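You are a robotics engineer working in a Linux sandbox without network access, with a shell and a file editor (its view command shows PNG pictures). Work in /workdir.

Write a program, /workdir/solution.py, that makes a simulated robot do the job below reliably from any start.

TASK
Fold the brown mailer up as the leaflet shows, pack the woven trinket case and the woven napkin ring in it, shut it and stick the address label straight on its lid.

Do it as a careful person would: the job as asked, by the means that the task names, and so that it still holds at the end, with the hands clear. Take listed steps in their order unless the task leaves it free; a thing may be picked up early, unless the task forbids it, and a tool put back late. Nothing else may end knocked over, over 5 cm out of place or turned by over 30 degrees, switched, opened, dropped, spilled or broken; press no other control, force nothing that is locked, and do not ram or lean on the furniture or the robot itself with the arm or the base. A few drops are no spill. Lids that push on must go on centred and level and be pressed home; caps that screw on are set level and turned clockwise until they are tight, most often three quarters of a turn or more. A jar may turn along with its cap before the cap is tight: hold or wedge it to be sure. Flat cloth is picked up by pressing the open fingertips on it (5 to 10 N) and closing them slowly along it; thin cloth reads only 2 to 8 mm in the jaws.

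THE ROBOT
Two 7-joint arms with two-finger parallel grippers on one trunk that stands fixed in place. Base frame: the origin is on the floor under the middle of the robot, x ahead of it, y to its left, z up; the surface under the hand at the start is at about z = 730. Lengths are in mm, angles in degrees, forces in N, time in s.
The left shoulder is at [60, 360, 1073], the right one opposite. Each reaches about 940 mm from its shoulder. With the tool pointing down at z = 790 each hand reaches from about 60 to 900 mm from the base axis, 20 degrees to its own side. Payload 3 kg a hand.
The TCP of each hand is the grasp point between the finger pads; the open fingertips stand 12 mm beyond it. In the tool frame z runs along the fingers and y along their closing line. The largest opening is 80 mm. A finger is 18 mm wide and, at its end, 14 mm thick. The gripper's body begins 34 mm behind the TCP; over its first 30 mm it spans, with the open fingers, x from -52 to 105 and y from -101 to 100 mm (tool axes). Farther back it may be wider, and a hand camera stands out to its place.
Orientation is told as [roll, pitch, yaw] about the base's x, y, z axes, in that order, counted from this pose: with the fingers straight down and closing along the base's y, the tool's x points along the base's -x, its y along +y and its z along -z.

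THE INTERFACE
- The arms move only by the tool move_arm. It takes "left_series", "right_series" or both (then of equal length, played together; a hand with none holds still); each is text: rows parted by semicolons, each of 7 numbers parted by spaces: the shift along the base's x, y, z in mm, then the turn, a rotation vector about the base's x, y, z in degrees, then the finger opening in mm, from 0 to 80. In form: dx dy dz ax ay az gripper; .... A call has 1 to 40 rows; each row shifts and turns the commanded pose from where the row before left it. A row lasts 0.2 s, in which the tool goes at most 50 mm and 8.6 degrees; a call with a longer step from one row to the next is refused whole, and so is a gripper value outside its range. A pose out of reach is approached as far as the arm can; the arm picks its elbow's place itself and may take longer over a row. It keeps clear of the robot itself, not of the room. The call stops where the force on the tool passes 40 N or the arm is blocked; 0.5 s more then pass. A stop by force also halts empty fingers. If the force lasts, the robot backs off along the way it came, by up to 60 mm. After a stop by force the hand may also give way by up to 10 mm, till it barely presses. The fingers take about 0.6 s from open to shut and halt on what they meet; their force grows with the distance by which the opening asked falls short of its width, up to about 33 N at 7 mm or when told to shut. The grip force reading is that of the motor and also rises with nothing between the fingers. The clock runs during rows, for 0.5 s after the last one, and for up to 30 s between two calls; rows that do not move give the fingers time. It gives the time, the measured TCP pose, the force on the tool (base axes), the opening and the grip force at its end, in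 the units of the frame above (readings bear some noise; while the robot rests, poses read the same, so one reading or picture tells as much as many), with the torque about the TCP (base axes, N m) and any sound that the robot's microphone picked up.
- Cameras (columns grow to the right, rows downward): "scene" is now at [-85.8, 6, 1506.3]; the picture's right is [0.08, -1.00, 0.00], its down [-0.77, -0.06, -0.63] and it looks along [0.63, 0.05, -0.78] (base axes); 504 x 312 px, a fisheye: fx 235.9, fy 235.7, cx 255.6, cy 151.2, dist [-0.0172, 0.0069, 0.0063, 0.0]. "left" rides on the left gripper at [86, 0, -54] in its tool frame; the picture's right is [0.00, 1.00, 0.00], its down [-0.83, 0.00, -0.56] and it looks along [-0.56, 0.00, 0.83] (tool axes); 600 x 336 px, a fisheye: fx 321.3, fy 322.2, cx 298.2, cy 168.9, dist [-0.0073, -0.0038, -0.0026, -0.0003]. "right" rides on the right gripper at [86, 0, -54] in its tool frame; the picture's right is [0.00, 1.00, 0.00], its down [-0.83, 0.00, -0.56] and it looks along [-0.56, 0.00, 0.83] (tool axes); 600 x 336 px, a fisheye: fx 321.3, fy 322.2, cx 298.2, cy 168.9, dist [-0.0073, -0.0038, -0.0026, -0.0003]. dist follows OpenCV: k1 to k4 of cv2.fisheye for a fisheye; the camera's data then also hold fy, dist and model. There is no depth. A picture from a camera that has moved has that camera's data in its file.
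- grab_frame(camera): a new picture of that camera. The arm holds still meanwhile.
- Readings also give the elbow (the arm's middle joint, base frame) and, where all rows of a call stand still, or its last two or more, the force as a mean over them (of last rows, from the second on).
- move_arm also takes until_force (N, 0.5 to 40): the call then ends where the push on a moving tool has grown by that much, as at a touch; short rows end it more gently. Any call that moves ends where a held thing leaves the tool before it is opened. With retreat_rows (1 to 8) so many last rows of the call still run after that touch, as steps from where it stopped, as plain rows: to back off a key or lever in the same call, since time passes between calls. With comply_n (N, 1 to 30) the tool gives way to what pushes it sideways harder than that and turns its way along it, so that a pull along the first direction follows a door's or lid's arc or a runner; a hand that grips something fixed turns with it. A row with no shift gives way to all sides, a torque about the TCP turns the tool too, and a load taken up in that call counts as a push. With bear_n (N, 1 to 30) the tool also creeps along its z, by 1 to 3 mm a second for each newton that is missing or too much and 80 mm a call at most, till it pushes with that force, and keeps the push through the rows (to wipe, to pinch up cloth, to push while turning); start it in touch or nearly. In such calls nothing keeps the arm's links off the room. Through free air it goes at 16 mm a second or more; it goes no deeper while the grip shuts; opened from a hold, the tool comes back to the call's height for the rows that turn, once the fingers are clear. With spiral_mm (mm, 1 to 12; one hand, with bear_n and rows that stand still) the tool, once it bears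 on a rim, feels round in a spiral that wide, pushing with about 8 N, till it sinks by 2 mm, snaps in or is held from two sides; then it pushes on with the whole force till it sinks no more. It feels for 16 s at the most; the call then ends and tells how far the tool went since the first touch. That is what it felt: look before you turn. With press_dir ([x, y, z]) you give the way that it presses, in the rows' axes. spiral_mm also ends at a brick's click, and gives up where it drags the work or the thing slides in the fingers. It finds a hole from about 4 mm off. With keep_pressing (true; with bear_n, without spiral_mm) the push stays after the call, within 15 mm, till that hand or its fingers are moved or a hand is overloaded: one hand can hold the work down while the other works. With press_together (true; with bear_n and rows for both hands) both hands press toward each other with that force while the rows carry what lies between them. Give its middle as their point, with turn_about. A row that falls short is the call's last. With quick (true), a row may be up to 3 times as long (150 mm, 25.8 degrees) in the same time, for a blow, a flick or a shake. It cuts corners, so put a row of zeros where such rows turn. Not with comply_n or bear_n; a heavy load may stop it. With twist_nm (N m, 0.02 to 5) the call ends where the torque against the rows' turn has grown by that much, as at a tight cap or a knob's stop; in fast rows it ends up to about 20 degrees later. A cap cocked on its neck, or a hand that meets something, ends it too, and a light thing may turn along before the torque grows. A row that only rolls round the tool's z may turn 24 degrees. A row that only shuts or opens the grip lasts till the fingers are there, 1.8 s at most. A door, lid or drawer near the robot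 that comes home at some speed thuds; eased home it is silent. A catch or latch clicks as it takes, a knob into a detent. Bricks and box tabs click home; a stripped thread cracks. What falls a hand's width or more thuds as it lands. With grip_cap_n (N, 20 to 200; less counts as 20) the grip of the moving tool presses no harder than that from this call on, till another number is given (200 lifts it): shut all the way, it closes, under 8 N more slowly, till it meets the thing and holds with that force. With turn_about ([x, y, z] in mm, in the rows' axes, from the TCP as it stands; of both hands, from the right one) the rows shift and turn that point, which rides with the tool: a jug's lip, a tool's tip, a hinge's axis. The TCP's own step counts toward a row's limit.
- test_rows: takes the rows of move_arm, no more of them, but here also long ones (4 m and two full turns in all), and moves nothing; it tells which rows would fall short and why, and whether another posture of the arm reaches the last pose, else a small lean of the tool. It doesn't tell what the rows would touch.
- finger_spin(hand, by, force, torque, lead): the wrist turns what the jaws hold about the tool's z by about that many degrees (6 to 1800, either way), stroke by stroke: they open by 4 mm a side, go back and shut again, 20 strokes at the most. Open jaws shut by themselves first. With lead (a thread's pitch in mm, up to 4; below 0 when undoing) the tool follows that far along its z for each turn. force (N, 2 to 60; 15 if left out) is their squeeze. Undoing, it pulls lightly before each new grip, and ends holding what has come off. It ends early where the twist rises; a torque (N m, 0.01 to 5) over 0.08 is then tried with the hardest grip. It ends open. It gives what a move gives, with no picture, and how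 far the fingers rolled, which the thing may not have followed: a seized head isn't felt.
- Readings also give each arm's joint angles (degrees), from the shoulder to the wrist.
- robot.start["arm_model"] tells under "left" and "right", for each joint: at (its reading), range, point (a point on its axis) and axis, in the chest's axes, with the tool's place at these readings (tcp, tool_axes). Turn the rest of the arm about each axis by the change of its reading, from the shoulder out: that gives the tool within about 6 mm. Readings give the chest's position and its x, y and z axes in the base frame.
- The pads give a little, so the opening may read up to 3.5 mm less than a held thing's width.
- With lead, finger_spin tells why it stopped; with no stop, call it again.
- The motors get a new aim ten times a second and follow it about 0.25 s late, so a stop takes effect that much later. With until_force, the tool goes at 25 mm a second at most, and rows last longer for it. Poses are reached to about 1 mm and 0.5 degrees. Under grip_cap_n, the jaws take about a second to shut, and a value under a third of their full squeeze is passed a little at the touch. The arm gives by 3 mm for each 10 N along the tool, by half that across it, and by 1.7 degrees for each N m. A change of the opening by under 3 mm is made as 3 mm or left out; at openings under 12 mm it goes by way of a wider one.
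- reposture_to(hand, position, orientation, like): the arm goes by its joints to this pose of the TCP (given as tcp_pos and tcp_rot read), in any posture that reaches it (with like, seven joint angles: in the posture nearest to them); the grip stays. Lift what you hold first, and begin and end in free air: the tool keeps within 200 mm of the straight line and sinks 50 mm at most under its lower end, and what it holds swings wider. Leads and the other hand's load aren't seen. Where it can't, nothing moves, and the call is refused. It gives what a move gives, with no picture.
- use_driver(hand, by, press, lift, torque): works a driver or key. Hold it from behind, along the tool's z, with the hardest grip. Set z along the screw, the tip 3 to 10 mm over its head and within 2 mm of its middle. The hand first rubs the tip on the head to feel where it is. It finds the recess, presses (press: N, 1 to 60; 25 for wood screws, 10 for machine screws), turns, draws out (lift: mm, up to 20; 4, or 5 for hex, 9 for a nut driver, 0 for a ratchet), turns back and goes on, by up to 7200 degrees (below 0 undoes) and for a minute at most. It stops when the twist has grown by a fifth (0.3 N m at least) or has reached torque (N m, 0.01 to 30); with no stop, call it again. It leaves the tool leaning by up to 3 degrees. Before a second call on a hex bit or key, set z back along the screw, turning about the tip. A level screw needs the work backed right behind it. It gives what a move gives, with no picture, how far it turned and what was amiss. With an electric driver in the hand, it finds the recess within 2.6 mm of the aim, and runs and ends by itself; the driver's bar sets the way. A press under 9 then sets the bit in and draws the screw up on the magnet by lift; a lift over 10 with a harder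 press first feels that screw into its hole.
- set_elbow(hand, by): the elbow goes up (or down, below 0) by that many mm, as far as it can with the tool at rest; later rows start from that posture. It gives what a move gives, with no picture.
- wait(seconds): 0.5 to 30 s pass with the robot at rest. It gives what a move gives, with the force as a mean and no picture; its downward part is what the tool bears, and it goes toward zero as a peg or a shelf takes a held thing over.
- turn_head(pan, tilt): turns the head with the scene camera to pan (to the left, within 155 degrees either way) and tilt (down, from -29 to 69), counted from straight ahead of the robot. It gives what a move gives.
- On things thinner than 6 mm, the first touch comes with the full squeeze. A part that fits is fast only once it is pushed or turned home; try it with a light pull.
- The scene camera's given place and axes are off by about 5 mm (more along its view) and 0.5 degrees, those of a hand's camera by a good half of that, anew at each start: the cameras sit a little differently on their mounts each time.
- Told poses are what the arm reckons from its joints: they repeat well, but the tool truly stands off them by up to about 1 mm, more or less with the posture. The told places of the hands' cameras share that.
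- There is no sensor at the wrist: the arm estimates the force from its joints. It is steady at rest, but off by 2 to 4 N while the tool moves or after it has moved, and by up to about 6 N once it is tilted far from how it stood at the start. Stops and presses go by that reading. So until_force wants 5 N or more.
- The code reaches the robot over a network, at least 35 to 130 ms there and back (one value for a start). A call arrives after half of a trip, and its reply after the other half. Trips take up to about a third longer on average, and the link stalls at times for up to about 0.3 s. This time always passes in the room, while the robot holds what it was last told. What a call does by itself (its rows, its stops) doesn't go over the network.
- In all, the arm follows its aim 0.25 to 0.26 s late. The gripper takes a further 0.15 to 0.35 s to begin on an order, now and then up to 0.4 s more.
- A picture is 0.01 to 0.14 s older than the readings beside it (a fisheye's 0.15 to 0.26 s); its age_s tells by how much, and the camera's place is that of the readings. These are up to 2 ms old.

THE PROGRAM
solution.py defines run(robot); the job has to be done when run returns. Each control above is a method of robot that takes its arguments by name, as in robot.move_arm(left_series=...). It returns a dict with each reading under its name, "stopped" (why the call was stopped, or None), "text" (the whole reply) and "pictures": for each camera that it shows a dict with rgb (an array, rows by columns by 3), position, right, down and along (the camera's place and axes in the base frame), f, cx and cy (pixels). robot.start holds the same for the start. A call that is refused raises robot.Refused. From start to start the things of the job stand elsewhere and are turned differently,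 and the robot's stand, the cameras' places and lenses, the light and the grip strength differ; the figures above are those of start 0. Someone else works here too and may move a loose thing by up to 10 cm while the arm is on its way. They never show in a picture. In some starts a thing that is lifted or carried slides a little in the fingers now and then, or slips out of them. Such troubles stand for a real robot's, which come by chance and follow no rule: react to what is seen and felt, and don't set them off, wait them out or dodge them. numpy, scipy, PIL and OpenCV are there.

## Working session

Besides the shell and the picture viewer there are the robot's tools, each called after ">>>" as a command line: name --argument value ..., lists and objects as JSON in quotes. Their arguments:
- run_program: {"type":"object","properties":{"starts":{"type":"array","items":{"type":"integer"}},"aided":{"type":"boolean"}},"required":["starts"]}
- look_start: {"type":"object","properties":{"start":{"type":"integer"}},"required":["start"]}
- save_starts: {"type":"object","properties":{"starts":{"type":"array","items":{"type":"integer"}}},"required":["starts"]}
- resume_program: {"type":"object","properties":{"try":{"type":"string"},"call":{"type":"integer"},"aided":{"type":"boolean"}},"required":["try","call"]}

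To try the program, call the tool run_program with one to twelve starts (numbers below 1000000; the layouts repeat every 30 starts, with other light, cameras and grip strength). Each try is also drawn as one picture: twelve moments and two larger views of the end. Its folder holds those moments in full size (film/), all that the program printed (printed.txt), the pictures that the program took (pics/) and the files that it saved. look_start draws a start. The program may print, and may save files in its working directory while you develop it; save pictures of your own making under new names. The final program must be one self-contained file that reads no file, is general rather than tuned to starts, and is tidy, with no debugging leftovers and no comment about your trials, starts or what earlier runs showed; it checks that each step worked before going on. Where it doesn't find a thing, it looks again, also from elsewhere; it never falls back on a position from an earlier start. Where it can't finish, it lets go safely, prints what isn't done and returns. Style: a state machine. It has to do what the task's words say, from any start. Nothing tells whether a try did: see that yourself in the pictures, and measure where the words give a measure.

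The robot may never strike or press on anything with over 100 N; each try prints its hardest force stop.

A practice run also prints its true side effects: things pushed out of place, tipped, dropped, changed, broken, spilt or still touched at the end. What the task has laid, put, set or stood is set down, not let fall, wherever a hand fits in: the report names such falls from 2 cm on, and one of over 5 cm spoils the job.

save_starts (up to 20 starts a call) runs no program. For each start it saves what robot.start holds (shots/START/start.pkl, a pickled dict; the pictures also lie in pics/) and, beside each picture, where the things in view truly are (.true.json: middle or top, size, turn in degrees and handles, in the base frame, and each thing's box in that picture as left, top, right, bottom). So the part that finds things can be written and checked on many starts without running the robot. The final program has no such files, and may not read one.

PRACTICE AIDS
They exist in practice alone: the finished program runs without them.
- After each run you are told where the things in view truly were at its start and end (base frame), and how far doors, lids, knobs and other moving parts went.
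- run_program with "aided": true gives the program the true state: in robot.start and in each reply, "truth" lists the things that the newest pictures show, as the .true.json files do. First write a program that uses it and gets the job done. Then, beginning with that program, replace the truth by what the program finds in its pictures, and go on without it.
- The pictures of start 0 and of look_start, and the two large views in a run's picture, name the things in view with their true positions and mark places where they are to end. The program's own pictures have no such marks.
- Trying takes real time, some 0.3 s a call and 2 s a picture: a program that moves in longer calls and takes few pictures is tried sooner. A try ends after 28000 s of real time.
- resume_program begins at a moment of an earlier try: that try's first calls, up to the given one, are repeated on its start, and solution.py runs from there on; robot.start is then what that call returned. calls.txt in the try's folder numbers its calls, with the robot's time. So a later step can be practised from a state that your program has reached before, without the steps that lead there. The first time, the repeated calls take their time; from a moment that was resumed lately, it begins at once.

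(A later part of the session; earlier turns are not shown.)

```bash
cd /workdir/fin; cat p2.py p5.py
```

```text
# ---------------------------------------------------------------- seeing

class Shot:
    """A fisheye picture. Its colours are told relative to those of the table top."""

    def __init__(self, camera, picture, mount=None):
        self.camera = camera
        self.mount = np.zeros(6) if mount is None else mount
        self.position = vec(*picture["position"])
        self.axes = np.column_stack([picture["right"], picture["down"], picture["along"]])
        self.focal = vec(picture["f"], picture.get("fy", picture["f"]))
        self.centre = vec(picture["cx"], picture["cy"])
        self.distortion = [*picture.get("dist", (0, 0, 0, 0))][::-1] + [1]
        rgb = np.asarray(picture["rgb"], np.float32)
        self.rgb = rgb / self._table_colour(rgb)

    def _table_colour(self, rgb):
        spots = grid(range(300, 800, 8), range(-480, 480, 8), [TABLE])
        colours = sample(rgb, self.project(spots))
        colours = colours[colours[:, 2] > 0]
        if len(colours) < 50:
            colours = rgb.reshape(-1, 3)
        bright = np.median(colours[colours[:, 2] >= np.percentile(colours[:, 2], 80)], 0)
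        r, g, b = (colours / bright).T
        return np.median(colours[(abs(r - b) < 0.1 * (r + b)) & (g > 0.55)], 0).astype(np.float32)

    def project(self, points, mount=None):
        """Pixels of points in the base frame; mount corrects the camera's told pose."""
        mount = self.mount if mount is None else mount
        local = (np.asarray(points, float) - self.position) @ self.axes - mount[:3]
        local = local @ Rotation.from_rotvec(mount[3:], degrees=True).as_matrix()
        radius = np.hypot(local[..., 0], local[..., 1]) + 1e-9
        angle = np.minimum(np.arctan2(radius, local[..., 2]), 1.4)
        scale = angle * np.polyval(self.distortion, angle ** 2) / radius
        return self.centre + self.focal * local[..., :2] * scale[..., None]

    def in_view(self, pixels, margin=0):
        size = vec(*self.rgb.shape[1::-1]) - 1
        return ((pixels >= margin) & (pixels <= size - margin)).all(-1)

    def top_view(self, xs, ys, height):
        """The picture laid out on a level plane (rows along x), and that plane's points."""
        x, y = np.meshgrid(xs, ys, indexing="ij")
        points = np.dstack([x, y, np.full(x.shape, TABLE + height)])
        return sample(self.rgb, self.project(points), outside=1.0), points

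    def silhouette(self, shape, frame, zoom=1):
        rows, columns = self.rgb.shape[:2]
        mask = np.zeros((rows * zoom, columns * zoom), np.uint8)
        for face in shape.faces:
            outline = self.project(frame.to_base(face)) * zoom
            cv2.fillPoly(mask, [np.round(outline * 16).astype(np.int32)], 1, shift=4)
        return mask


def sample(image, pixels, outside=0.0):
    """Values of an image between its pixels."""
    at = np.moveaxis(pixels[..., ::-1], -1, 0)
    if image.ndim == 2:
        return ndimage.map_coordinates(image, at, order=1, cval=outside, output=np.float32)
    return np.stack([sample(image[..., i], pixels, outside) for i in range(3)], -1)


def contrast(a, b):
    return (a - b) / (a + b + 0.02)


def colour_mask(rgb, colour):
    r, g, b = np.moveaxis(cv2.GaussianBlur(rgb, (0, 0), 0.8), -1, 0)
    red = contrast(r, g) > 0.25
    if colour == "red":
        return red & (r > 0.2)
    if colour == "brown":
        return (contrast(r, b) > 0.11) & (r > 0.2) & (contrast(r, g) > 0.03) & ~red
    return (g < 0.68) & (contrast(2 * g, r + b) > 0.02) & (contrast(r, g) < 0.02)


def brownness(rgb):
    return rgb[..., 0] - rgb[..., 2]


def brightness(rgb):
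    return rgb.mean(-1) / 2


def blobs(mask, closing=0):
    """The filled patches of a mask, the largest first."""
    mask = mask.astype(np.uint8)
    if closing:
        disc = cv2.getStructuringElement(cv2.MORPH_ELLIPSE, (2 * closing + 1,) * 2)
        mask = cv2.morphologyEx(mask, cv2.MORPH_CLOSE, disc)
    outlines = cv2.findContours(mask, cv2.RETR_EXTERNAL, cv2.CHAIN_APPROX_NONE)[0]
    for outline in sorted(outlines, key=cv2.contourArea, reverse=True)[:12]:
        yield cv2.drawContours(np.zeros_like(mask), [outline], -1, 1, -1) > 0


def search(shot, shape, guesses):
    """The rough frame of a brown shape: the best that any of the guesses slides into."""
    brown = colour_mask(shot.rgb, "brown")
    distance = np.minimum(ndimage.distance_transform_edt(~brown), shot.focal[0] / 8)
    points = np.vstack(shape.faces)
    points = points[::max(1, len(points) // 150)]

    def cost(frames):
        pixels = shot.project([frame.to_base(points) for frame in frames])
        seen = shot.in_view(pixels)
        return ((sample(distance, pixels) * seen).sum(1) + 2 * (~seen).sum(1)) / len(points)

    def slide(frame, steps):
        for step in steps:
            for _ in range(8):
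                moves = grid(*[(0, -step, step)] * 2, (0, -step / 3, step / 3))
                frames = [frame.moved(*move) for move in moves]
                best = int(np.argmin(cost(frames)))
                frame = frames[best]
                if best == 0:
                    break
        return frame

    frames = [slide(guess, (30, 12)) for guess in guesses]
    frames = [slide(frames[i], (6, 3)) for i in np.argsort(cost(frames))[:3]]
    return frames[int(np.argmin(cost(frames)))]


def read_edges(shot, shape, frame, reach, channel):
    """Where a shape's silhouette truly runs in a picture, within reach (pixels) of the guess."""
    base = frame.to_base(shape.points)
    pixels = shot.project(base)
    tangents = shot.project(base + shape.directions @ frame.axes.T) - pixels
    normals = tangents[:, ::-1] * (1, -1) / (np.linalg.norm(tangents, axis=1)[:, None] + 1e-9)
    cover = shot.silhouette(shape, frame, zoom=4)
    ahead, behind = (sample(cover, 4 * (pixels + d * normals)) > 0 for d in (0.7, -0.7))
    normals[ahead] *= -1
    keep = (ahead != behind) & shot.in_view(pixels, reach + 3)
    keep &= sample(cover, 4 * (pixels + 4 * normals)) == 0
    pixels, normals = pixels[keep], normals[keep]
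    offsets = np.arange(-reach - 3, reach + 3.1, 0.25)
    profiles = sample(channel(shot.rgb), pixels[:, None] + normals[:, None] * offsets[:, None])
    drops = -ndimage.gaussian_filter1d(profiles, 4, order=1, mode="nearest")[:, 12:-12] * 4
    found = offsets[12:-12][drops.argmax(1)]
    sharp = (drops.max(1) > 0.025) & (abs(found) < reach)
    return shape.points[keep], normals, pixels + normals * found[:, None], sharp


def fit(shots, shape, guess, slack=(15, 15, 6), channel=brownness, calibrate=False):
    """Fit a shape's frame to its edges. Gives the frame and the share of edges that agree.

    slack tells how far the guess may be off. With calibrate the mounts of the cameras are
    fitted too and left in the shots.
    """
    cameras = sorted({shot.camera for shot in shots}) if calibrate else []
    spread = vec(*slack, *(2.5, 2.5, 3, 0.3, 0.3, 0.3) * len(cameras))
    state = np.zeros(len(spread))

    def mount(shot, x):
        return x[3 + 6 * cameras.index(shot.camera):][:6] if calibrate else shot.mount

    def misses(x):
        frame = guess.moved(*x[:3])
        return np.concatenate([
            ((shot.project(frame.to_base(points), mount(shot, x)) - found) * normals).sum(1)
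            for shot, (points, normals, found, _) in zip(shots, readings)])

    for reach in (14, 8, 4, 3):
        readings = [read_edges(shot, shape, guess.moved(*state[:3]), reach, channel)
                    for shot in shots]
        sharp = np.concatenate([reading[3] for reading in readings])
        if sharp.sum() < 12:
            return guess, 0.0
        for _ in range(4):
            miss = misses(state)
            slopes = np.array([(misses(state + d) - miss) / 0.01
                               for d in np.eye(len(state)) * 0.01])
            weighted = slopes * sharp / (1 + (miss / (reach / 4)) ** 2) / 2
            state = state - np.linalg.solve(weighted @ slopes.T + np.diag(spread ** -2),
                                            weighted @ miss + state / spread ** 2)
        for shot in shots:
            shot.mount = mount(shot, state)
    return guess.moved(*state[:3]), float((sharp & (abs(misses(state)) < 1.5)).mean())


def front_edge(shot, xs, ys, hidden):
    """x of the table's front edge: the farthest clear step down to the darker floor, or None.

    hidden masks the part of the picture that shows the mailer.
    """
    view, points = shot.top_view(xs, ys, 0)
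    slopes = ndimage.gaussian_filter1d(view[..., 2], 1.5, axis=0, order=1, mode="nearest")
    hidden = sample(hidden.astype(np.uint8), shot.project(points), outside=1) > 0
    slopes[ndimage.binary_dilation(hidden, iterations=4)] = np.nan
    slope = np.array([np.nanmedian(row) if np.isfinite(row).sum() > 15 else 0 for row in slopes])
    peaks = (slope == ndimage.maximum_filter1d(slope, 7)) & (slope > max(0.012, slope.max() / 2))
    return float(xs[peaks].max()) if peaks.any() else None


def left_end(shot, edge):
    """y of the table's left end, which shows as a faint straight step."""
    ys = np.arange(400, 780, 4.0)
    view, _ = shot.top_view(np.arange(edge + 120, edge + 430, 4.0), ys, 0)
    slopes = ndimage.gaussian_filter1d(view.mean(-1), 1.5, order=1, mode="nearest")
    return float(ys[abs(np.median(slopes, 0)).argmax()])


def find_thing(shot, thing, xs, ys, base=0.0):
    """(x, y) of a round thing of its colour and size within the given ranges, or None."""
    view, points = shot.top_view(xs, ys, base + thing.height / 2)
    cell = xs[1] - xs[0]
    for blob in blobs(colour_mask(view, thing.colour), closing=round(5 / cell)):
        hull = cv2.convexHull(points[blob][:, :2].astype(np.float32))
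        width, length = sorted(cv2.minAreaRect(hull)[1])
        if 1.3 < width / thing.radius < 2.7 and length / thing.radius < 3.8:
            moments = cv2.moments(hull)
            return vec(moments["m10"], moments["m01"]) / moments["m00"]
    return None


def find_label(shot, xs, ys):
    """The label's frame (v from its free end into the feeder): white with dark on three sides."""
    view, points = shot.top_view(xs, ys, LABEL_W)
    light = np.clip((view[..., 1] - 0.55) / 0.3, 0, 1).astype(np.float32)
    reach = np.arange(-120, 121, xs[1] - xs[0])
    offsets = grid(reach, reach, [0])
    best, found = 0.72, None
    for yaw in range(0, 360, 6):
        u, v, _ = (offsets @ Frame(0, 0, yaw).axes).T
        label = (abs(u) < 30) & (abs(v) < 40)
        rim = (abs(u) < 56) & (v > -14) & (v < 66) & ~label
        top = (abs(u) < 56) & (v >= 66) & (v < 98)
        kernel = label / label.sum() - 0.7 * rim / rim.sum() - 0.3 * top / top.sum()
        scores = cv2.filter2D(light, -1, kernel.reshape(len(reach), -1).astype(np.float32))
        at = np.unravel_index(scores.argmax(), scores.shape)
        if scores[at] > best:
            best, found = scores[at], Frame(*points[at][:2], yaw)
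    return found


def fit_label(shot, xs, ys):
    rough = find_label(shot, xs, ys)
    if rough is None:
        return None
    frame, quality = fit([shot], LABEL, rough, channel=brightness)
    return frame if quality >= 0.7 else None


def brown_share(shot, points, shape, frame):
    """How many of the points look brown, of those that the shape does not account for."""
    pixels = shot.project(frame.to_base(points))
    cover = ndimage.binary_dilation(shot.silhouette(shape, frame), iterations=3)
    pixels = pixels[sample(cover.astype(np.uint8), pixels, outside=1) == 0]
    if len(pixels) == 0:
        return 0.0
    return float((sample(colour_mask(shot.rgb, "brown").astype(np.uint8), pixels) > 0.5).mean())


def find_leaflet(shot, edge, mailer):
    """(x of its foot, y of its middle), from the brown drawings on it; None if unseen."""
    view, points = shot.top_view(np.arange(edge + 330, edge + 560, 4.0),
                                 np.arange(-500, 500, 4.0), 0)
    on_mailer = ndimage.binary_dilation(shot.silhouette(BLANK, mailer), iterations=5)
    on_mailer = sample(on_mailer.astype(np.uint8), shot.project(points)) > 0
    drawn = colour_mask(view, "brown") & ~on_mailer
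    drawn = points[ndimage.binary_opening(drawn, iterations=2)]
    if len(drawn) < 100:
        return None
    return np.percentile(drawn[:, 0], 2) - 35, np.percentile(drawn[:, 1], (2, 98)).mean()


# ---------------------------------------------------------------- planning

MIDDLE = 35.0               # v of the point about which the blank sweeps the least room
NEAREST = 320.0             # the arms work on the front wall well from this x of the floor on
HAND_BODY = np.vstack([grid((-25, 25), np.linspace(-101, 101, 9), (-34, -95)),
                       grid((-52, 62, 105), (-22, 22), (-50, -95))])


def hand_points(poses):
    """Points on the outside of a hand in each of the poses."""
    def points(gap):
        return np.vstack([HAND_BODY, grid((-9, 9), (-gap / 2 - 16, gap / 2 + 16), [TIP])])

    return np.vstack([at + points(gap) @ axes.T for at, axes, gap in poses])


def swept(legs):
    """Points that either hand passes through in a motion."""
    poses = [each for leg in legs for each in leg.poses]
    points = hand_points(in_rows(poses[0], Leg(poses, 30, 15)))
    return np.vstack([points, points * (-1, 1, 1)])


OUTLINE = np.vstack([BLANK.points[::7], grid((-165, 165), (-85, 85), [0])])
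FLAPS = grid(np.linspace(-213, 213, 18), np.linspace(-55, 140, 9), (0, 60))
FOLDING_ROOM = np.vstack([
    *map(swept, (fold_back_ear(), fold_front_ear(), straighten_back_wall(), roll_flap_over(),
                 [Leg([wedge_pose(250, 90), wedge_pose(230, 12)]), *raise_flap()],
                 fold_wing(), fold_tuck())),
    hand_points([presser_pose(90, 88), presser_pose(36, 58)])])
KEPT_BARE = np.vstack([grid(np.linspace(-215, 215, 19), np.linspace(-130, 225, 15), [0]),
                       FOLDING_ROOM[FOLDING_ROOM[:, 2] < 34]])


def gap_to_block(points, low, high):
    return np.maximum(low - points, points - high).max(-1).min()


def shortfall(have, want):
    return max(0.0, want - have)


def glide(start, goal):
    """Frames that take the blank from start to goal, turning it about its middle."""
    first, last = (frame.moved(0, MIDDLE).origin[:2] for frame in (start, goal))
    turn = wrap(goal.yaw - start.yaw)
    count = math.ceil(max(np.linalg.norm(last - first), abs(turn) * 2.9) / 12)
    return [Frame(*first + (last - first) * share, start.yaw + turn * share).moved(0, -MIDDLE)
            for share in np.linspace(0, 1, count + 1)[1:]]


def passed(frames, points=OUTLINE):
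    return np.vstack([frame.to_base(points) for frame in frames])


class Table:
    """What stands where on the table, and where there is room."""

    def __init__(self, edge, left):
        self.edge, self.left = edge, left
        self.leaflet = None
        self.label = None
        self.things = {}

    def clearance(self, points):
        """How far points keep from the feeder, the leaning leaflet and the robot's stand."""
        x, y, z = points.T
        foot, middle = self.leaflet or (self.edge + 400, y)
        leaflet = 0.8 * (foot + np.minimum(0.73 * (z - TABLE), 170) - x)
        return min(gap_to_block(self.label.to_local(points), *FEEDER),
                   np.maximum(leaflet, abs(y - middle) - 230).min(),
                   np.maximum(x - 175, z - TABLE - 20).min())

    def in_the_way(self, points, margin=8):
        return [thing for thing, place in self.things.items()
                if np.linalg.norm(points[:, :2] - place, axis=1).min() < thing.radius + margin]

    def busy(self, mailer, brink, work):
        """Points that the blank or the hands will pass over."""
        return np.vstack([passed([mailer, *self.way(mailer, brink.moved(0, 40))]),
                          passed(self.way(mailer, brink)),
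                          passed([brink, *glide(brink, work)], FLAPS), work.to_base(KEPT_BARE)])

    def at_brink(self, mailer, brink):
        overhang = self.edge - mailer.to_base((-LIFT_U, FRONT_EDGE, 0))[0]
        return 9 <= overhang <= 45 and mailer.x >= NEAREST - 10 and mailer.near(brink, 20, 6)

    def work_place(self):
        """Where the hands have room to fold the mailer."""
        def cost(frame):
            return (20 * shortfall(self.clearance(frame.to_base(FOLDING_ROOM)), 20)
                    + 0.6 * abs(frame.x - 500) + 0.3 * abs(frame.y)
                    + 30 * len(self.in_the_way(frame.to_base(KEPT_BARE))))

        places = grid(np.arange(max(self.edge + 110, 420), 620, 15), np.arange(-30, 226, 15))
        return min((Frame(x, y, SQUARE) for x, y in places), key=cost)

    def brink_place(self, mailer, work):
        """Where the blank's front edge stands out over the table's, to get a finger under it."""
        def cost(frame):
            points = np.vstack([frame.to_base(OUTLINE), passed([frame, *glide(frame, work)], FLAPS)])
            return (20 * shortfall(self.clearance(points), 20)
                    + 0.2 * abs(frame.y - mailer.y) + 0.2 * abs(frame.y - work.y)
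                    + 30 * len(self.in_the_way(points)))

        x = self.edge - FRONT_EDGE
        x -= np.clip(x - NEAREST, 13, 24)
        return min((Frame(x, y, SQUARE) for y in range(-60, 61, 15)), key=cost)

    def way(self, start, goal):
        """The blank's way to a goal: straight, or by a spot where it has room to turn."""
        def by(x, y):
            before, after = (Frame(x, y, end.yaw).moved(0, -MIDDLE) for end in (start, goal))
            return glide(start, before) + glide(before, after) + glide(after, goal)

        def cost(frames):
            return len(frames) + 3 * shortfall(self.clearance(passed(frames)), wanted)

        wanted = min(15, self.clearance(start.to_base(OUTLINE)))
        spots = grid(np.arange(130, 270, 30) + self.edge, np.arange(-100, 151, 25))
        return min([glide(start, goal) or [goal], *(by(*spot) for spot in spots)], key=cost)

    def stroke(self, mailer, brink):
        """The blank's next frames toward the brink, and the corner for each hand.

        Two fingers in the back corners pull it true; turning takes two opposite corners.
        """
        frames = self.way(mailer, brink.moved(0, -3))
        nooks = NOOK * [(-1, 1, 1), (1, 1, 1)]
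        pushes = [before.to_local(after.to_base(nooks))[:, 1] - NOOK[1]
                  for before, after in zip([mailer] + frames, frames)]
        if np.maximum(pushes, 0).sum(0).max() < 3 and abs(mailer.offset(brink)[2]) < 30:
            return frames, {-1: (-1, 1), 1: (1, 1)}
        frames = self.way(mailer, brink.moved(0, 40))
        turns = [mailer.offset(frame)[2] for frame in frames]
        if abs(turns[-1]) > 100:
            frames = [frame for frame, turn in zip(frames, turns) if abs(turn / turns[-1]) <= 0.52]
        midway = mailer.moved(turn=mailer.offset(frames[-1])[2] / 2)
        corner = max(grid((-1, 1), (-1, 1)), key=lambda c: midway.to_base(NOOK * (*c, 0))[1])
        return frames, {-1: corner, 1: -corner}

    def nook_stance(self, side, corner, frames):
        """How a hand stands so that it has room while its fingers are in a corner of the blank."""
        def cost(stance):
            poses = [nook_pose(frame, corner, stance, 12, 1) for frame in frames]
            room = self.clearance(ROOM.to_base(hand_points(poses)))
            return 10 * shortfall(room, 22) + abs(stance[0] - outward) / 3 + 2 * stance[1]

        outward = 90 - 90 * side
        return min(grid(outward + side * np.arange(-120, 76, 15), (0, 15, 24)), key=cost)

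    def hand_room(self, thing, place, camera, obstacles=()):
        """How much room the left hand has to grip a thing, with its camera that way."""
        tips = grip_pose(thing, (0, 0, 10), camera, thing.opening)
        points = Frame(*place, SQUARE).to_base(hand_points([tips]))
        low = points[points[:, 2] < TABLE + 30, :2]
        return min([self.clearance(points)]
                   + [np.linalg.norm(low - at, axis=1).min() - other.radius
                      for other, at in self.things.items() if other != thing]
                   + [gap_to_block(frame.to_local(points), *block) for frame, block in obstacles])

    def grip_camera(self, thing, obstacles):
        def cost(camera):
            room = self.hand_room(thing, self.things[thing], camera, obstacles)
            return 10 * shortfall(room, 15) + abs(camera + 90) / 3

        return min(range(-210, -59, 15), key=cost)

    def parking_place(self, thing, busy):
        """The nearest spot on the table that is well clear of the busy points."""
        def cost(place):
            apart = np.linalg.norm(busy[:, :2] - place, axis=1).min() - thing.radius
            return (20 * shortfall(apart, 25) + 0.2 * np.linalg.norm(place - self.things[thing])
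                    + 20 * shortfall(self.hand_room(thing, place, -90), 25))

        return min(grid(np.arange(max(self.edge + 60, 360), 740, 20),
                        np.arange(200, self.left - 69, 20)), key=cost)
```

```bash
cd /workdir/fin; cat p6.py dev.py mk L
```

```text
# ---------------------------------------------------------------- the job

GOOD_FIT = 0.55
CARRIER = -1                # the left hand carries the things
GRIP_W = 10.0               # the fingertips' height over the foot of a thing in them
PACK_V = -8.0
IN_MAILER = vec(85, 50)
ONE_WALL, TWO_WALLS, WING_AND_LID = (1.5, 4.5), (7.5, 11.5), (4.2, 8.0)     # jaw readings
EAR_SPOTS = grid((120, 126, 132), (-56, 62), (30, 38, 46))
BESIDE_PARCEL = np.vstack([grid(np.arange(-70, 71, 10), (-66, -78), [50]),
                           grid((-112, 112), np.arange(-40, 41, 10), [50])])


def check(holds, complaint):
    if not holds:
        raise Trouble(complaint)


def within(value, limits):
    return limits[0] <= value <= limits[1]


def around(place, reach):
    return [np.arange(-reach, reach + 0.5) + middle for middle in place]


class Job:
    """The state machine. Each state is a method that checks its work and names the next."""

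    STEPS = {"finding the things": ("survey", "calibrate"),
             "folding the mailer up": ("make_room", "bring_to_brink", "raise_walls", "right_ears",
                                       "left_ears", "left_wall", "right_wall"),
             "packing": ("pack",),
             "shutting the lid": ("shut_lid",),
             "sticking the label on": ("take_label", "stick_label")}
    TRIES = 4
    VISITS = 14

    def __init__(self, robot):
        self.arms = Arms(robot)
        self.mounts = {}
        self.table = self.mailer = self.brink = self.work = None
        self.holder = None      # the side of the hand that holds the front wall
        self.carried = None
        self.packed = []
        self.swing = 0

    def run(self, state="survey"):
        visits, failures = Counter(), Counter()
        while state:
            visits[state] += 1
            try:
                check(visits[state] <= self.VISITS, "it makes no headway")
                state = getattr(self, state)()
            except Trouble as trouble:
                print(f"{state}: {trouble}")
                failures[state] += 1
                if failures[state] >= self.TRIES:
                    break
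                self.withdraw(*(side for side in HAND if side != self.holder))
        self.withdraw(*HAND)
        with contextlib.suppress(Trouble):
            self.arms.rest(*HAND)
        undone = list(itertools.dropwhile(lambda step: state not in self.STEPS[step], self.STEPS))
        print("Not done: " + ", ".join(undone) if undone else "The mailer is packed and labelled.")

    def withdraw(self, *sides):
        """Set down what is carried, ease the jaws open and rise."""
        arms = self.arms
        for side in sides:
            with contextlib.suppress(Trouble):
                if self.carried and side == CARRIER:
                    self.carried = None
                    arms.feel_down(side, GRIP_W - 5)
                arms.go(side, Pose(gap=min(80, arms.gap(side) + 15)))
                arms.shift(side, 0, 0, max(0, HIGH - arms.aimed(side).at[2]), step=20)
                arms.resync(side)

    # ------------------------------------------------------------ looking

    def look(self, *cameras):
        self.arms.call("wait", seconds=0.5)
        return [Shot(camera, self.arms.call("grab_frame", camera=camera)["pictures"][camera],
                     self.mounts.get(camera)) for camera in cameras]

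    def views(self):
        """Pictures of the whole table, from one place after another."""
        self.arms.rest(*HAND)
        for pan, tilt in ((0, 52), (25, 52), (-25, 52), (0, 35)):
            self.arms.call("turn_head", pan=pan, tilt=tilt)
            yield from self.look("scene")
        yield from self.look(LEFT, RIGHT)

    def seek(self, name, finder, *shots):
        """What a finder makes of the shots at hand or, failing that, of new views."""
        for shot in itertools.chain(shots, self.views()):
            found = finder(shot)
            if found is not None:
                return found
        raise Trouble(f"the {name} is nowhere to be seen")

    def whole_table(self, cell):
        return (np.arange(self.table.edge - 10, self.table.edge + 520, cell),
                np.arange(-640, 640, cell))

    def seek_mailer(self, shape, *shots):
        def finder(shot):
            guesses = [Frame(self.table.edge + 220, y, yaw).moved(0, -50)
                       for y in (-80, 80) for yaw in range(0, 360, 24)]
            frame, quality = fit([shot], shape, search(shot, shape, guesses))
            return frame if quality > GOOD_FIT else None

        self.mailer = self.seek("mailer", finder, *shots)

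    def seek_thing(self, thing, *shots):
        self.table.things[thing] = self.seek(
            thing.name, lambda shot: find_thing(shot, thing, *self.whole_table(2.0)), *shots)

    def seek_label(self, *shots):
        self.table.label = self.seek(
            "label", lambda shot: fit_label(shot, *self.whole_table(4.0)), *shots)

    def sight_mailer(self, shape, shots):
        """Find the mailer anew in close shots. Tells whether it was there."""
        frame, quality = fit(shots, shape, self.mailer)
        if quality < GOOD_FIT:
            guesses = [self.mailer.moved(turn=turn) for turn in (0, -20, 20)]
            frame, quality = fit(shots, shape, search(shots[0], shape, guesses))
        if quality >= GOOD_FIT:
            self.mailer = frame
        return quality >= GOOD_FIT

    def locate(self, shape, goals):
        """Find the mailer from the given poses, again if it has moved far. Gives the shots."""
        for _ in range(3):
            self.arms.frame = expected = self.mailer
            self.arms.travel(goals)
            shots = self.look(*(HAND[side] for side in goals))
            if not self.sight_mailer(shape, shots):
                self.seek_mailer(shape)
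            elif self.mailer.near(expected, 30, 12):
                self.arms.frame = self.mailer
                return shots
        raise Trouble("the mailer can't be made out")

    def locate_held(self, side):
        """Find the held mailer by the flap on the free hand's side. Gives the shot."""
        self.arms.frame = self.mailer
        for dv in (0, -30):
            self.arms.go(side, sided(side, shifted(OVER_FLAP, 0, dv, 0)))
            shots = self.look(HAND[side])
            frame, quality = fit(shots, RAISED[side], self.mailer, slack=(5, 3, 2))
            if quality >= GOOD_FIT:
                self.arms.frame = self.mailer = frame
                return shots[0]
        raise Trouble("the side flap can't be made out")

    def survey(self):
        scene = next(self.views())
        edge = self.seek("table's edge", lambda shot: front_edge(
            shot, np.arange(195, 560, 2.0), np.arange(-380, 380, 4.0),
            colour_mask(shot.rgb, "brown")), scene)
        self.table = Table(edge, left_end(scene, edge))
        self.seek_mailer(BLANK, scene)
        self.table.leaflet = find_leaflet(scene, edge, self.mailer)
        for thing in THINGS:
            self.seek_thing(thing, scene)
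        self.seek_label(scene)
        return "calibrate"

    def calibrate(self):
        """Learn how the hands' cameras sit, from opposite views of the blank."""
        self.arms.frame = ROOM
        u, v, _ = ROOM.to_local(self.mailer.moved(0, 60).origin)
        shots = []
        for way in (1, -1):
            self.arms.travel({side: Pose(vec(u + 160 * side, max(v + 110 * way, 430), 246),
                                         upright(90 * way), 80) for side in HAND})
            shots += self.look(LEFT, RIGHT)
        frame, quality = fit(shots, BLANK, self.mailer, calibrate=True)
        if quality < GOOD_FIT:
            self.seek_mailer(BLANK)
            raise Trouble("the blank isn't where it was")
        self.mailer = frame
        self.mounts = {shot.camera: shot.mount for shot in shots}
        self.work = self.table.work_place()
        self.brink = self.table.brink_place(self.mailer, self.work)
        return "make_room"

    # ------------------------------------------------------------ carrying

    def pick(self, thing, obstacles=()):
        """Find a thing from close by, grip it and lift it. Leaves the arms in its frame."""
        arms, table = self.arms, self.table
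        for _ in range(3):
            expected = table.things[thing]
            camera = table.grip_camera(thing, obstacles)
            arms.frame = Frame(*expected, SQUARE)
            arms.travel({CARRIER: grip_pose(thing, (0, 0, 100), camera, thing.opening)})
            place = find_thing(*self.look(HAND[CARRIER]), thing, *around(expected, 130))
            if place is None:
                self.seek_thing(thing)
                continue
            table.things[thing] = place
            if np.linalg.norm(place - expected) < 20:
                break
        else:
            raise Trouble(f"the {thing.name} can't be made out")
        arms.frame = Frame(*place, SQUARE)
        arms.go(CARRIER, *(grip_pose(thing, (0, 0, w), camera) for w in (70, 32)))
        check(arms.feel_down(CARRIER, GRIP_W) is None, f"the fingers met the {thing.name}")
        arms.go(CARRIER, Pose(gap=0))
        check(within(arms.gap(CARRIER), thing.held), f"the jaws missed the {thing.name}")
        self.carried = thing
        self.carry(grip_pose(thing, (0, 0, GRIP_W + 30), camera), step=15)

    def carry(self, *poses, step=30):
        thing = self.carried
        self.arms.go(CARRIER, *poses, step=step)
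        if not within(self.arms.gap(CARRIER), thing.held):
            self.carried = None
            self.table.things[thing] = self.arms.measured(CARRIER).at[:2]
            raise Trouble(f"the {thing.name} slipped out")

    def set_down(self, floor):
        """Lower what is carried till it stands at the given height, and let it go."""
        arms, thing = self.arms, self.carried
        height = arms.feel_down(CARRIER, floor + GRIP_W - 6)
        if height is None or height > floor + GRIP_W + 10:
            arms.shift(CARRIER, 0, 0, 60, step=15)
            raise Trouble(f"the {thing.name} found no footing")
        self.carried = None
        self.table.things[thing] = arms.frame.to_base(arms.point(CARRIER, thing_part(thing)))[:2]
        arms.go(CARRIER, Pose(gap=max(13, arms.gap(CARRIER) + 7)))
        arms.let_up(CARRIER, 0, 0, 24)
        arms.shift(CARRIER, 0, 0, 60)

    def make_room(self):
        """Move the things that lie where the blank or the hands will pass."""
        table = self.table
        busy = table.busy(self.mailer, self.brink, self.work)
        for thing in table.in_the_way(busy):
            parking = Frame(*table.parking_place(thing, busy), SQUARE)
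            self.pick(thing)
            self.arms.frame = parking
            self.carry(grip_pose(thing, (0, 0, GRIP_W + 30)))
            self.carry(grip_pose(thing, (0, 0, GRIP_W + 14)))
            self.set_down(0)
        return "bring_to_brink"

    # ------------------------------------------------------------ folding

    def bring_to_brink(self):
        """Slide the blank, caged between the fingers, till it stands out over the edge."""
        arms, table = self.arms, self.table
        frames, corners = table.stroke(self.mailer, self.brink)
        stances = {side: table.nook_stance(side, corners[side], [self.mailer] + frames)
                   for side in HAND}

        def cage(*stations):
            return {side: Leg([nook_pose(frame, corners[side], stances[side], slack, height)
                               for frame, slack, height in stations]) for side in HAND}

        arms.frame, expected = ROOM, self.mailer
        arms.travel({side: leg.poses[0] for side, leg in cage((expected, 12, 150)).items()}, 162)
        if not self.sight_mailer(BLANK, self.look(LEFT, RIGHT)):
            self.seek_mailer(BLANK)
        if not self.mailer.near(expected, 15, 6):
            return "make_room"
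        arms.move(cage(*[(self.mailer, 12, w) for w in (100, 50, 20, 8, 3, 1.1)],
                       *[(self.mailer, slack, 1.1) for slack in (12, 8, 5, 2)],
                       *[(frame, 2, 1.1) for frame in frames + frames[-1:]],
                       (frames[-1], 8, 3), (frames[-1], 10, 30), (frames[-1], 10, 150)))
        self.mailer = frames[-1]
        shots = self.look(LEFT, RIGHT)
        if not self.sight_mailer(BLANK, shots):
            self.seek_mailer(BLANK)
            return "make_room"
        return "raise_walls" if table.at_brink(self.mailer, self.brink) else "bring_to_brink"

    def raise_walls(self):
        """Pin the back wall, lift the front edge till the floor stands, and crease both."""
        arms = self.arms
        arms.frame = expected = self.mailer
        roll = np.interp(self.mailer.x, (306, 318), (12, 18))
        over_edge = pose((LIFT_U, -70, 90), lift_pose(0, LIFT_REACH, roll).axes, 80)
        arms.travel({-1: sided(-1, over_edge), 1: pin_pose(90)}, 162)
        if not (self.sight_mailer(BLANK, self.look(LEFT, RIGHT))
                and self.mailer.near(expected, 6, 3)):
            return "make_room"
        arms.frame = self.mailer
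        arms.move({-1: Leg([sided(-1, lift_pose(0, 169, roll))], 25), 1: Leg([pin_pose(8)], 25)})
        check(arms.go(1, pin_pose(-5), until_force=6), "the back wall wasn't felt")
        arms.bear(1, 18, 1.2, keep_pressing=True)
        touched = arms.go(-1, sided(-1, lift_pose(0, 153, roll)), step=3, until_force=5)
        ahead = arms.point(-1, (0, 0, 0))[1] - lift_pose(0, LIFT_REACH, roll).at[1]
        check(touched and abs(ahead) < 4.5, "the front edge wasn't felt")
        arms.frame = self.mailer = self.mailer.moved(0, ahead / 2)
        arms.play(-1, stand_floor_up(roll))
        check(within(arms.gap(-1), ONE_WALL), "the front wall isn't in the jaws")
        self.holder = -1
        arms.let_up(1, 0, 15, 20)
        arms.go(1, shifted(pin_pose(150), 60, 40, 0), ASIDE)
        arms.play(-1, crease_walls())
        held = sided(-1, hold_pose(LIFT_U, 28))
        arms.go(-1, held)
        arms.frame = self.mailer = self.work
        arms.go(-1, held, sided(-1, hold_pose(LIFT_U, 25.4)), step=15)
        check(within(arms.gap(-1), ONE_WALL), "the front wall slipped out")
        return "right_ears"

    def hold_front_wall(self, side, depth=39, gap=40):
        """Let a hand take the front wall and bear lightly on it; the other lets go."""
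        arms = self.arms
        if self.holder != side:
            arms.play(side, take_front_wall(depth, gap))
            check(within(arms.gap(side), ONE_WALL), "the front wall isn't in the jaws")
            arms.shift(side, 0, 0, -2.5)
            self.let_go()
            self.holder = side

    def let_go(self):
        if self.holder:
            self.arms.go(self.holder, Pose(gap=40))
            self.arms.shift(self.holder, 12 * self.holder, 0, 70)
            self.holder = None

    def fold_ears(self, side):
        self.hold_front_wall(-side)
        self.locate_held(side)
        self.arms.play(side, fold_back_ear() + fold_front_ear())
        standing_out = brown_share(self.locate_held(side), EAR_SPOTS * (side, 1, 1),
                                   RAISED[side], self.mailer)
        check(standing_out < 0.3, "an ear still stands out")

    def right_ears(self):
        self.fold_ears(1)
        return "left_ears"

    def left_ears(self):
        self.fold_ears(-1)
        self.arms.play(-1, straighten_back_wall())
        return "left_wall"

    def wedge_under_flap(self, side):
        """The holder tips the mailer so that the other hand gets its fingertips under the flap."""
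        arms, held = self.arms, self.arms.aimed(-side)
        pivot = -side * SIDE_HINGE * U
        turns = [rot(V, -side * angle) for angle in np.linspace(0, 9, 7)]
        tipped = [Pose(pivot + turn @ (held.at - pivot), turn @ held.axes) for turn in turns]
        arms.go(side, sided(side, wedge_pose(250, 90)))
        arms.move({-side: Leg(tipped[1:]), side: Leg([sided(side, wedge_pose(230, 12))], 15)})
        arms.go(side, sided(side, wedge_pose(203, 12)), step=8)
        arms.go(-side, *tipped[-2::-1])

    def lock_wall(self, side):
        """Clamp the double wall and press it down till its tabs click into the floor."""
        arms = self.arms
        clicks = arms.clicks
        arms.play(side, [Leg([clamp_pose(19, 0, 86)] * 5)])
        for _ in range(3):
            outer = 95.7 - arms.gap(side) / 2
            arms.play(side, [Leg([clamp_pose(w, 0, outer) for w in np.linspace(19, 21.5, 6)])])
            if arms.gap(side) < TWO_WALLS[1]:
                break
        check(within(arms.gap(side), TWO_WALLS), "the inner wall isn't folded in")
        for gap in (9.5, 10, 9):
            arms.play(side, [Leg([clamp_pose(20, 18)] * 3 + [clamp_pose(19, gap)] * 5
                                 + [clamp_pose(16, gap)])])
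            for _ in range(3):
                if arms.clicks == clicks:
                    arms.bear(side, 28, 1.6)
            arms.bear(side, 25, 1)
            arms.let_up(side, 0, 0, 12)
            if arms.clicks > clicks:
                break
        arms.go(side, Pose(gap=30))
        arms.shift(side, 0, 0, 70)
        return arms.clicks > clicks

    def fold_side_wall(self, side):
        self.hold_front_wall(-side)
        self.locate_held(side)
        self.wedge_under_flap(side)
        self.arms.play(side, raise_flap() + roll_flap_over())
        check(self.lock_wall(side), "the side wall's tabs didn't click")

    def left_wall(self):
        self.fold_side_wall(-1)
        return "right_wall"

    def right_wall(self):
        self.fold_side_wall(1)
        self.let_go()
        self.arms.rest(1)
        return "pack"

    # ------------------------------------------------------------ packing and shutting

    def pack(self):
        """Look into the mailer and put in the first thing that isn't there."""
        arms = self.arms
        shot, = self.locate(TRAY, {CARRIER: OVER_TRAY})
        missing = [thing for thing in THINGS if not self.lies_in_mailer(thing, shot)]
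        if not missing:
            return "shut_lid"
        thing = missing[0]
        self.pick(thing, [(self.mailer, MAILER_BLOCK)])
        arms.frame = self.mailer
        over_spot = grip_pose(thing, (thing.spot, -25, 80))
        self.carry(*approach_tray(thing, arms.aimed(CARRIER)), over_spot)
        expected = self.mailer
        check(self.sight_mailer(TRAY, self.look(HAND[CARRIER]))
              and self.mailer.near(expected, 110, 30), "the mailer isn't where it was")
        arms.frame = self.mailer
        self.carry(*(grip_pose(thing, (thing.spot, PACK_V, w)) for w in (80, 45)), step=15)
        self.set_down(CARD)
        return "pack"

    def lies_in_mailer(self, thing, shot):
        place = find_thing(shot, thing, *around(self.mailer.origin[:2], 110), base=CARD)
        return place is not None and (abs(self.mailer.to_local((*place, 0))[:2]) < IN_MAILER).all()

    def shut_lid(self):
        """Fold the wings and the tuck flap in, then swing the lid down and press it."""
        arms = self.arms
        arms.frame = self.mailer
        arms.travel({-1: sided(-1, hold_pose(130, 120, 20)), 1: ASIDE})
        self.hold_front_wall(-1, depth=46, gap=20)
        arms.play(1, fold_wing())
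        check(within(arms.gap(1), WING_AND_LID), "the right wing isn't in the jaws")
        arms.shift(1, 0, 0, -2)
        self.let_go()
        arms.shift(-1, -110, 0, 70)
        arms.play(-1, fold_wing())
        check(within(arms.gap(-1), WING_AND_LID), "the left wing isn't in the jaws")
        arms.play(-1, leave_wing() + fold_tuck())
        arms.play(1, leave_wing() + square_wing() + [Leg([ASIDE])])
        arms.play(-1, lower_lid() + [dwell(6)])
        arms.shift(-1, 0, 0, 12, step=3)
        arms.shift(-1, 0, 0, 70, step=10)
        shot, = self.locate(PARCEL, {-1: OVER_PARCEL})
        check(brown_share(shot, BESIDE_PARCEL, PARCEL, self.mailer) < 0.15, "a flap is left out")
        return "take_label"

    # ------------------------------------------------------------ labelling

    def take_label(self):
        arms, table = self.arms, self.table
        arms.frame = self.mailer
        arms.travel({-1: sided(-1, ASIDE)})
        for _ in range(3):
            arms.frame = expected = table.label
            arms.travel({1: OVER_LABEL})
            label = fit_label(*self.look(RIGHT), *around(expected.origin[:2], 170))
            if label is None:
                self.seek_label()
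                continue
            table.label = label
            if label.near(expected, 25, 12):
                break
        else:
            raise Trouble("the label can't be made out")
        arms.frame = table.label
        for self.swing, roll in itertools.product((0, 10, -10, 20), (48, 40, 34)):
            legs = peel_label(roll, self.swing)
            if arms.reaches(1, [each for leg in legs for each in leg.poses]):
                break
        else:
            raise Trouble("the label is out of reach")
        arms.play(1, legs)
        check(within(arms.gap(1), (0.15, 1.5)), "the label isn't in the jaws")
        return "stick_label"

    def stick_label(self):
        """Lay the label's far end on the lid, hold it there, let the near end go and dab it on."""
        arms = self.arms
        self.locate(PARCEL, {-1: OVER_PARCEL})
        arms.travel({-1: shifted(presser_pose(110, 170), -145, 0, 0),
                     1: shifted(label_pose(40, self.swing), 0, 0, 70)}, 200)
        arms.play(1, lay_label(self.swing))
        arms.go(-1, presser_pose(90, 88), presser_pose(36, 68))
        arms.go(-1, presser_pose(36, 60), step=4)
        arms.bear(-1, 8, 1, keep_pressing=True)
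        arms.play(1, release_label(self.swing))
        arms.let_up(-1, 0, 4, 16)
        arms.go(-1, *dab_label())
        shots = self.locate(PARCEL, {-1: OVER_PARCEL})
        spot = self.mailer.moved(*LABEL_SPOT)
        label, quality = fit(shots, STUCK_LABEL, spot, channel=brightness)
        if quality < GOOD_FIT or not label.near(spot, 20, 10):
            print("stick_label: the label isn't seen on its spot")
            return "take_label"
        return None


def run(robot):
    Job(robot).run()


# ================= development harness
import builtins, pickle, os, sys, time, traceback
_log = open('log.txt', 'w')
np.set_printoptions(precision=1, suppress=True, linewidth=250)
def print(*a): builtins.print(*a, file=_log); _log.flush()
_T = {}; _n = [0]; _last = ['']; _job = [None]
_SHT = {'brown mailer ': '', 'right ': 'R', 'left ': 'L', ' wall': '', 'wall ': '', 'lid wing': 'wing', 'tuck flap': 'tuck', ' ear': 'Ear'}
def _short(n):
    for a, c in _SHT.items(): n = n.replace(a, c)
    return n
def _FR(n):
    t = _T.get(n); return t and Frame(*t['centre'][:2], t['yaw'])
_shown = {}
def _delta():
    out = []
    for n, t in sorted(_T.items()):
        if 'now' in t:
            if abs(t['now'] - _shown.get(n, 0)) > 2.5: _shown[n] = t['now']; out.append('%s=%.0f' % (_short(n), t['now']))
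        elif 'centre' in t and 'yaw' in t:
            p = vec(*t['centre'], t['yaw'], t.get('tilt', 0))
            if n not in _shown or abs(p - _shown[n]).max() > 2.5: _shown[n] = p; out.append('%s%s' % (n.split()[-1], p.astype(int).tolist()))
    return ' '.join(out).replace(', ', ',')
_call = Arms.call
def call(self, control, **a):
    r = _call(self, control, **a); _n[0] += 1
    for t in r.get('truth') or []: _T[t['name']] = t
    extra = [l[:200] for l in r['text'].split('\n') if l and not l.startswith(('clock', 'left_', 'right_', 'chest', 'head pan', 'stops so far', 'left joints allow', 'right joints allow', 'taken', 'every'))]
    extra = ['touch' if 'as was asked' in l else l for l in extra]
    f = [x for x in traceback.extract_stack()[:-1] if x.name not in ('move', 'go', 'play', 'shift', 'travel', 'call', '<listcomp>')][-1]
    if control in ('move_arm', 'reposture_to'):
        ss = [s for s in HAND if HAND[s] + '_series' in a or a.get('hand') == HAND[s]]
        d = ' '.join('%s%s g%.1f F%s' % (HAND[s][0], np.round(self.point(s)).astype(int).tolist(), self.gap(s), np.round(self.frame.axes.T @ self.reading(s, 'wrist_force')).astype(int).tolist()) for s in ss).replace(', ', ',')
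        if extra and extra != ['touch'] or control != 'move_arm': d += ' J' + str([np.round(self.reading(s, 'joint angles')).astype(int).tolist() for s in HAND]).replace(', ', ',')
        print(_n[0], 't%.0f' % self.readings['clock'], f.name[:9], d, '|', _delta(), *(['!!', *extra] if extra else []))
    elif control == 'test_rows': print(_n[0], 'test', r['text'][:150])
    elif control == 'grab_frame':
        d = _delta()
        if d: print(_n[0], 'pic', a['camera'], d)
    return r
Arms.call = call
_fit = fit
def fit(shots, shape, guess, *a, **k):
    fr, q = _fit(shots, shape, guess, *a, **k)
    name = [n for n, s in dict(BLANK=BLANK, R1=RAISED[1], L1=RAISED[-1], TRAY=TRAY, PARCEL=PARCEL, LABEL=LABEL, STUCK=STUCK_LABEL).items() if s is shape][0]
    t = _FR('address label' if name in ('LABEL', 'STUCK') else 'brown mailer')
    print('   fit', _n[0], name, [s.camera for s in shots], 'q%.2f' % q, vec(fr.x, fr.y, fr.yaw), 'moved', guess.offset(fr), 'err', t and t.offset(fr), *([s.mount for s in shots[:2]] if k.get('calibrate') else []))
    return fr, q
_ft = find_thing
def find_thing(shot, thing, *a, **k):
    p = _ft(shot, thing, *a, **k); t = _T.get('woven ' + thing.name)
    print('   thing', _n[0], thing.name, p, 'err', None if p is None or t is None else p - t['centre'][:2]); return p
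_bs = brown_share
def brown_share(*a):
    v = _bs(*a); print('   brown', v); return v
class Halt(Exception): pass
def _wrap(name):
    f = getattr(Job, name)
    def g(self):
        if name == STOP: raise Halt()
        print('==', name, 'call', _n[0], 't%.0f' % self.arms.readings['clock'], 'cpu%.0f' % time.process_time(), *[np.round(self.arms.reading(s, 'joint angles')).astype(int) for s in HAND])
        d = {k: v for k, v in self.__dict__.items() if k != 'arms'}
        fr = lambda x: x and (x.x, x.y, x.yaw)
        t = d['table']
        st = dict(state=name, n=_n[0], aim={s: tuple(p) for s, p in self.arms.aim.items()}, frame=fr(self.arms.frame), T=_T,
                  frames={k: fr(v) for k, v in d.items() if isinstance(v, Frame)}, carried=self.carried and self.carried.name,
                  plain={k: v for k, v in d.items() if not isinstance(v, (Frame, Table, Thing)) and k not in ('packed',)},
                  table=t and (t.edge, t.left, t.leaflet, fr(t.label), {k.name: v for k, v in t.things.items()}))
        pickle.dump(st, open('state_%d.pkl' % _n[0], 'wb'))
        try: return f(self)
        except Trouble as e:
            if STRICT: print('TROUBLE', name, e); raise Halt()
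            raise
    setattr(Job, name, g)
for _s in itertools.chain(*Job.STEPS.values()): _wrap(_s)
def run(robot):
    job = Job(robot); state = 'survey'
    for t in robot.start.get('truth') or []: _T[t['name']] = t
    if RESUME:
        st = pickle.load(open(RESUME, 'rb')); state = st['state']; _n[0] = st['n']; _T.update(st['T'])
        job.arms.aim = {s: Pose(*p) for s, p in st['aim'].items()}; job.arms.frame = Frame(*st['frame'])
        job.__dict__.update(st['plain']); job.__dict__.update({k: Frame(*v) for k, v in st['frames'].items()})
        by = {t.name: t for t in THINGS}; job.carried = by.get(st['carried'])
        e, l, lf, lab, th = st['table']; job.table = Table(e, l); job.table.leaflet = lf; job.table.label = Frame(*lab); job.table.things = {by[k]: v for k, v in th.items()}
    try: job.run(state)
    except Halt:
        for c in ('scene', LEFT, RIGHT): job.arms.call('grab_frame', camera=c)
    except Exception: print(traceback.format_exc())
    _shown.clear(); print('END t%.0f' % job.arms.readings['clock'], _delta())
#!/bin/bash
# mk [STOP] [STRICT] [RESUME]
cd /workdir/fin; cat p1.py p2.py p3.py p4.py p5.py p6.py > full.py
if [ "$1" == final ]; then cp full.py ../solution.py; else
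(cat full.py dev.py; echo "STOP='${1:-}'; STRICT=${2:-1}; RESUME='${3:+/workdir/runs/$3}'") > ../solution.py; fi
python3 -m pyflakes full.py 2>/dev/null; python3 -c "import ast;ast.parse(open('../solution.py').read())"
#!/bin/bash
# L prefix [tail lines] [width]
cd /workdir/runs; date +%T; for r in $1*; do echo "#### $r"; tail -${2:-30} $r/log.txt | cut -c1-${3:-210}; tail -3 $r/printed.txt; done
```

```bash
cd /workdir; cat dev/kin.py dev/t8.py; cat fin/t_cal.py; ls; ls tries 2>/dev/null | tail
```

```text
import numpy as np, pickle
from lib0 import *
S=pickle.load(open('/workdir/shots/0/start.pkl','rb'))
AM=S['arm_model']; CH=np.array([0,0,1073.])
def rod(a,t):
    K=np.array([[0,-a[2],a[1]],[a[2],0,-a[0]],[-a[1],a[0],0]]); return np.eye(3)+np.sin(t)*K+(1-np.cos(t))*K@K
def fk(h,q):
    m=AM[h]; R=np.eye(3); t=np.zeros(3); ax=[];pt=[]
    for i in range(7):
        a=np.array(m['axis'][i]);a/=np.linalg.norm(a); p=np.array(m['point'][i])+CH
        ax.append(R@a); pt.append(R@p+t)
        Ri=rod(a,np.radians(q[i]-m['at'][i])); t=t+R@(p-Ri@p); R=R@Ri
    return R@(np.array(m['tcp'])+CH)+t, R@np.array(m['tool_axes']).T, np.array(ax), np.array(pt)
def ik(h,p,Rt,q0=None,it=150):
    m=AM[h]; rg=np.array(m['range']); q=np.array(m['at'] if q0 is None else q0,float)
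    for k in range(it):
        P,R,ax,pt=fk(h,q)
        e=np.r_[(p-P)/1000,Rot.from_matrix(Rt@R.T).as_rotvec()*0.3]
        J=np.vstack([np.cross(ax,(P-pt)/1000).T,ax.T*0.3])
        Ji=J.T@np.linalg.inv(J@J.T+1e-5*np.eye(6))
        lo=(q-rg[:,0]);hi=(rg[:,1]-q)
        g=(np.exp(-lo/12)-np.exp(-hi/12))*0.3; g[2]-=np.radians(q[2])*0.01; g[4]-=np.radians(q[4])*0.01
        dq=Ji@e; n=np.abs(dq).max(); dq*=min(1,0.2/(n+1e-9))
        dq+= (np.eye(7)-Ji@J)@g*(1 if k<it-8 else 0)
        q=np.clip(q+np.degrees(dq),rg[:,0],rg[:,1])
    P,R,ax,pt=fk(h,q)
    err=np.linalg.norm(p-P)+np.degrees(np.linalg.norm(Rot.from_matrix(Rt@R.T).as_rotvec()))
    return q,err,np.minimum(q-rg[:,0],rg[:,1]-q).min(),pt
if __name__=='__main__':
    np.set_printoptions(precision=0,suppress=True)
    print(fk('right',[124.3, 51.4, -47.2, 169.3, -0.1, -32.9, 85.7])[0])
    for x in(320,400,480,560,640):
        for nm,z,cam in [('down',(0,0,-1),(0,-1,0)),('in30',(0,.5,-.87),(0,1,0)),('in30c',(0,.5,-.87),(0,-1,0)),('in60',(0,.87,-.5),(0,1,0)),('in90',(0,1,0),(0,0,1)),('fw30',(.5,0,-.87),(-1,0,0)),('fw45',(.7,0,-.7),(1,0,0)),('bk45',(-.7,0,-.7),(-1,0,0))]:
            q=None
            for s in(0.3,0.6,1):
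                Rt=tool(z,cam); rv=Rot.from_matrix(Rt@rpy(0,0,90).T).as_rotvec(); 
                q,e,m,pt=ik('right',V(x,-80,760),Rot.from_rotvec(rv*s).as_matrix()@rpy(0,0,90),q,60)
            print(x,nm,q,'err %.0f margin %.0f'%(e,m),pt[3])
from kin import *
np.set_printoptions(precision=0,suppress=True,linewidth=200)
print(AM['right']['range'])
def ik1(h,p,Rt,q,j1):
    q=np.array(q,float); q[0]=j1
    for k in range(200):
        P,R,ax,pt=fk(h,q); e=np.r_[(p-P)/1000,Rot.from_matrix(Rt@R.T).as_rotvec()*0.3]
        J=np.vstack([np.cross(ax,(P-pt)/1000).T,ax.T*0.3])[:,1:]
        dq=np.linalg.solve(J.T@J+1e-5*np.eye(6),J.T@e); dq*=min(1,0.1/(abs(dq).max()+1e-9)); q[1:]+=np.degrees(dq)
    return q,np.linalg.norm(e),pt[3]
x=np.array([0,-1,0.]); Rt=np.column_stack([x,np.cross(x,[0,0,1]),[0,0,-1]])
for X in(450,520,560):
  for j1 in(-60,-75,-90,-105,-120,-135): print(X,*ik1('right',np.array([X,-440,1020.]),Rt,[j1,30,-j1,140,-25,55,-80],j1))
import sys,json,glob,os
src=open('/workdir/fin/p1.py').read()+open('/workdir/fin/p2.py').read()
sys.path.insert(0,'/workdir/dev')
from cam import load
LOC={'brown mailer':(0,0),'right inner wall':(185.3,0),'left inner wall':(-185.3,0),'right outer wall':(122,0),'left outer wall':(-122,0),'tuck flap':(0,233.2),'lid':(0,158.3),'back wall':(0,80),'front wall':(0,-80),'right wall top':(153.7,0),'left wall top':(-153.7,0)}
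def precise(n):
    T={}
    for f in glob.glob(f'/workdir/shots/{n%30}/pics/*.true.json'):
        for t in json.load(open(f))['things']: T[t['name'].replace('brown mailer ','')]=t
    P=np.array([complex(*LOC[k]) for k in LOC if k in T]); Q=np.array([complex(*T[k]['centre'][:2]) for k in LOC if k in T])
    r=((Q-Q.mean())*np.conj(P-P.mean())).sum(); r/=abs(r); o=Q.mean()-r*P.mean()
    return Frame(o.real,o.imag,np.degrees(np.angle(r)))
for name,rep in (('now',[]),('tight',[('2.5, 2.5, 3, 0.3, 0.3, 0.3','2, 2, 2, 0.15, 0.15, 0.15')]),('tight/8',[('2.5, 2.5, 3, 0.3, 0.3, 0.3','2, 2, 2, 0.15, 0.15, 0.15'),('** 2) / 2\n','** 2) / 8\n')]),('/30',[('2.5, 2.5, 3, 0.3, 0.3, 0.3','2, 2, 2, 0.15, 0.15, 0.15'),('** 2) / 2\n','** 2) / 30\n')])):
    s=src
    for a,b in rep: assert a in s; s=s.replace(a,b)
    exec(s); np.set_printoptions(precision=1,suppress=True,linewidth=200); print(name)
    for d in sys.argv[1:]:
        n=int(d.split('start')[1]); t=precise(n)
        fs=sorted(f for f in glob.glob(d+'/pics/*.png') if 'scene' not in f and not os.path.basename(f).startswith('000'))[:4]
        sh=[Shot(f.split('_')[-1][:-4],load(f)) for f in fs]
        single=[t.offset(fit([x],BLANK,t)[0]) for x in sh] if name=='now' else []
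        o=[fit(sh[i::2],BLANK,t.moved(3,4,0.5),calibrate=True) for i in(0,1)]; print(n,*['%.2f %s %s'%(q,t.offset(fr),sh[i].mount) for i,(fr,q) in enumerate(o)])
dev
fin
pics
runs
shots
solution.py
start0
summ.py
```

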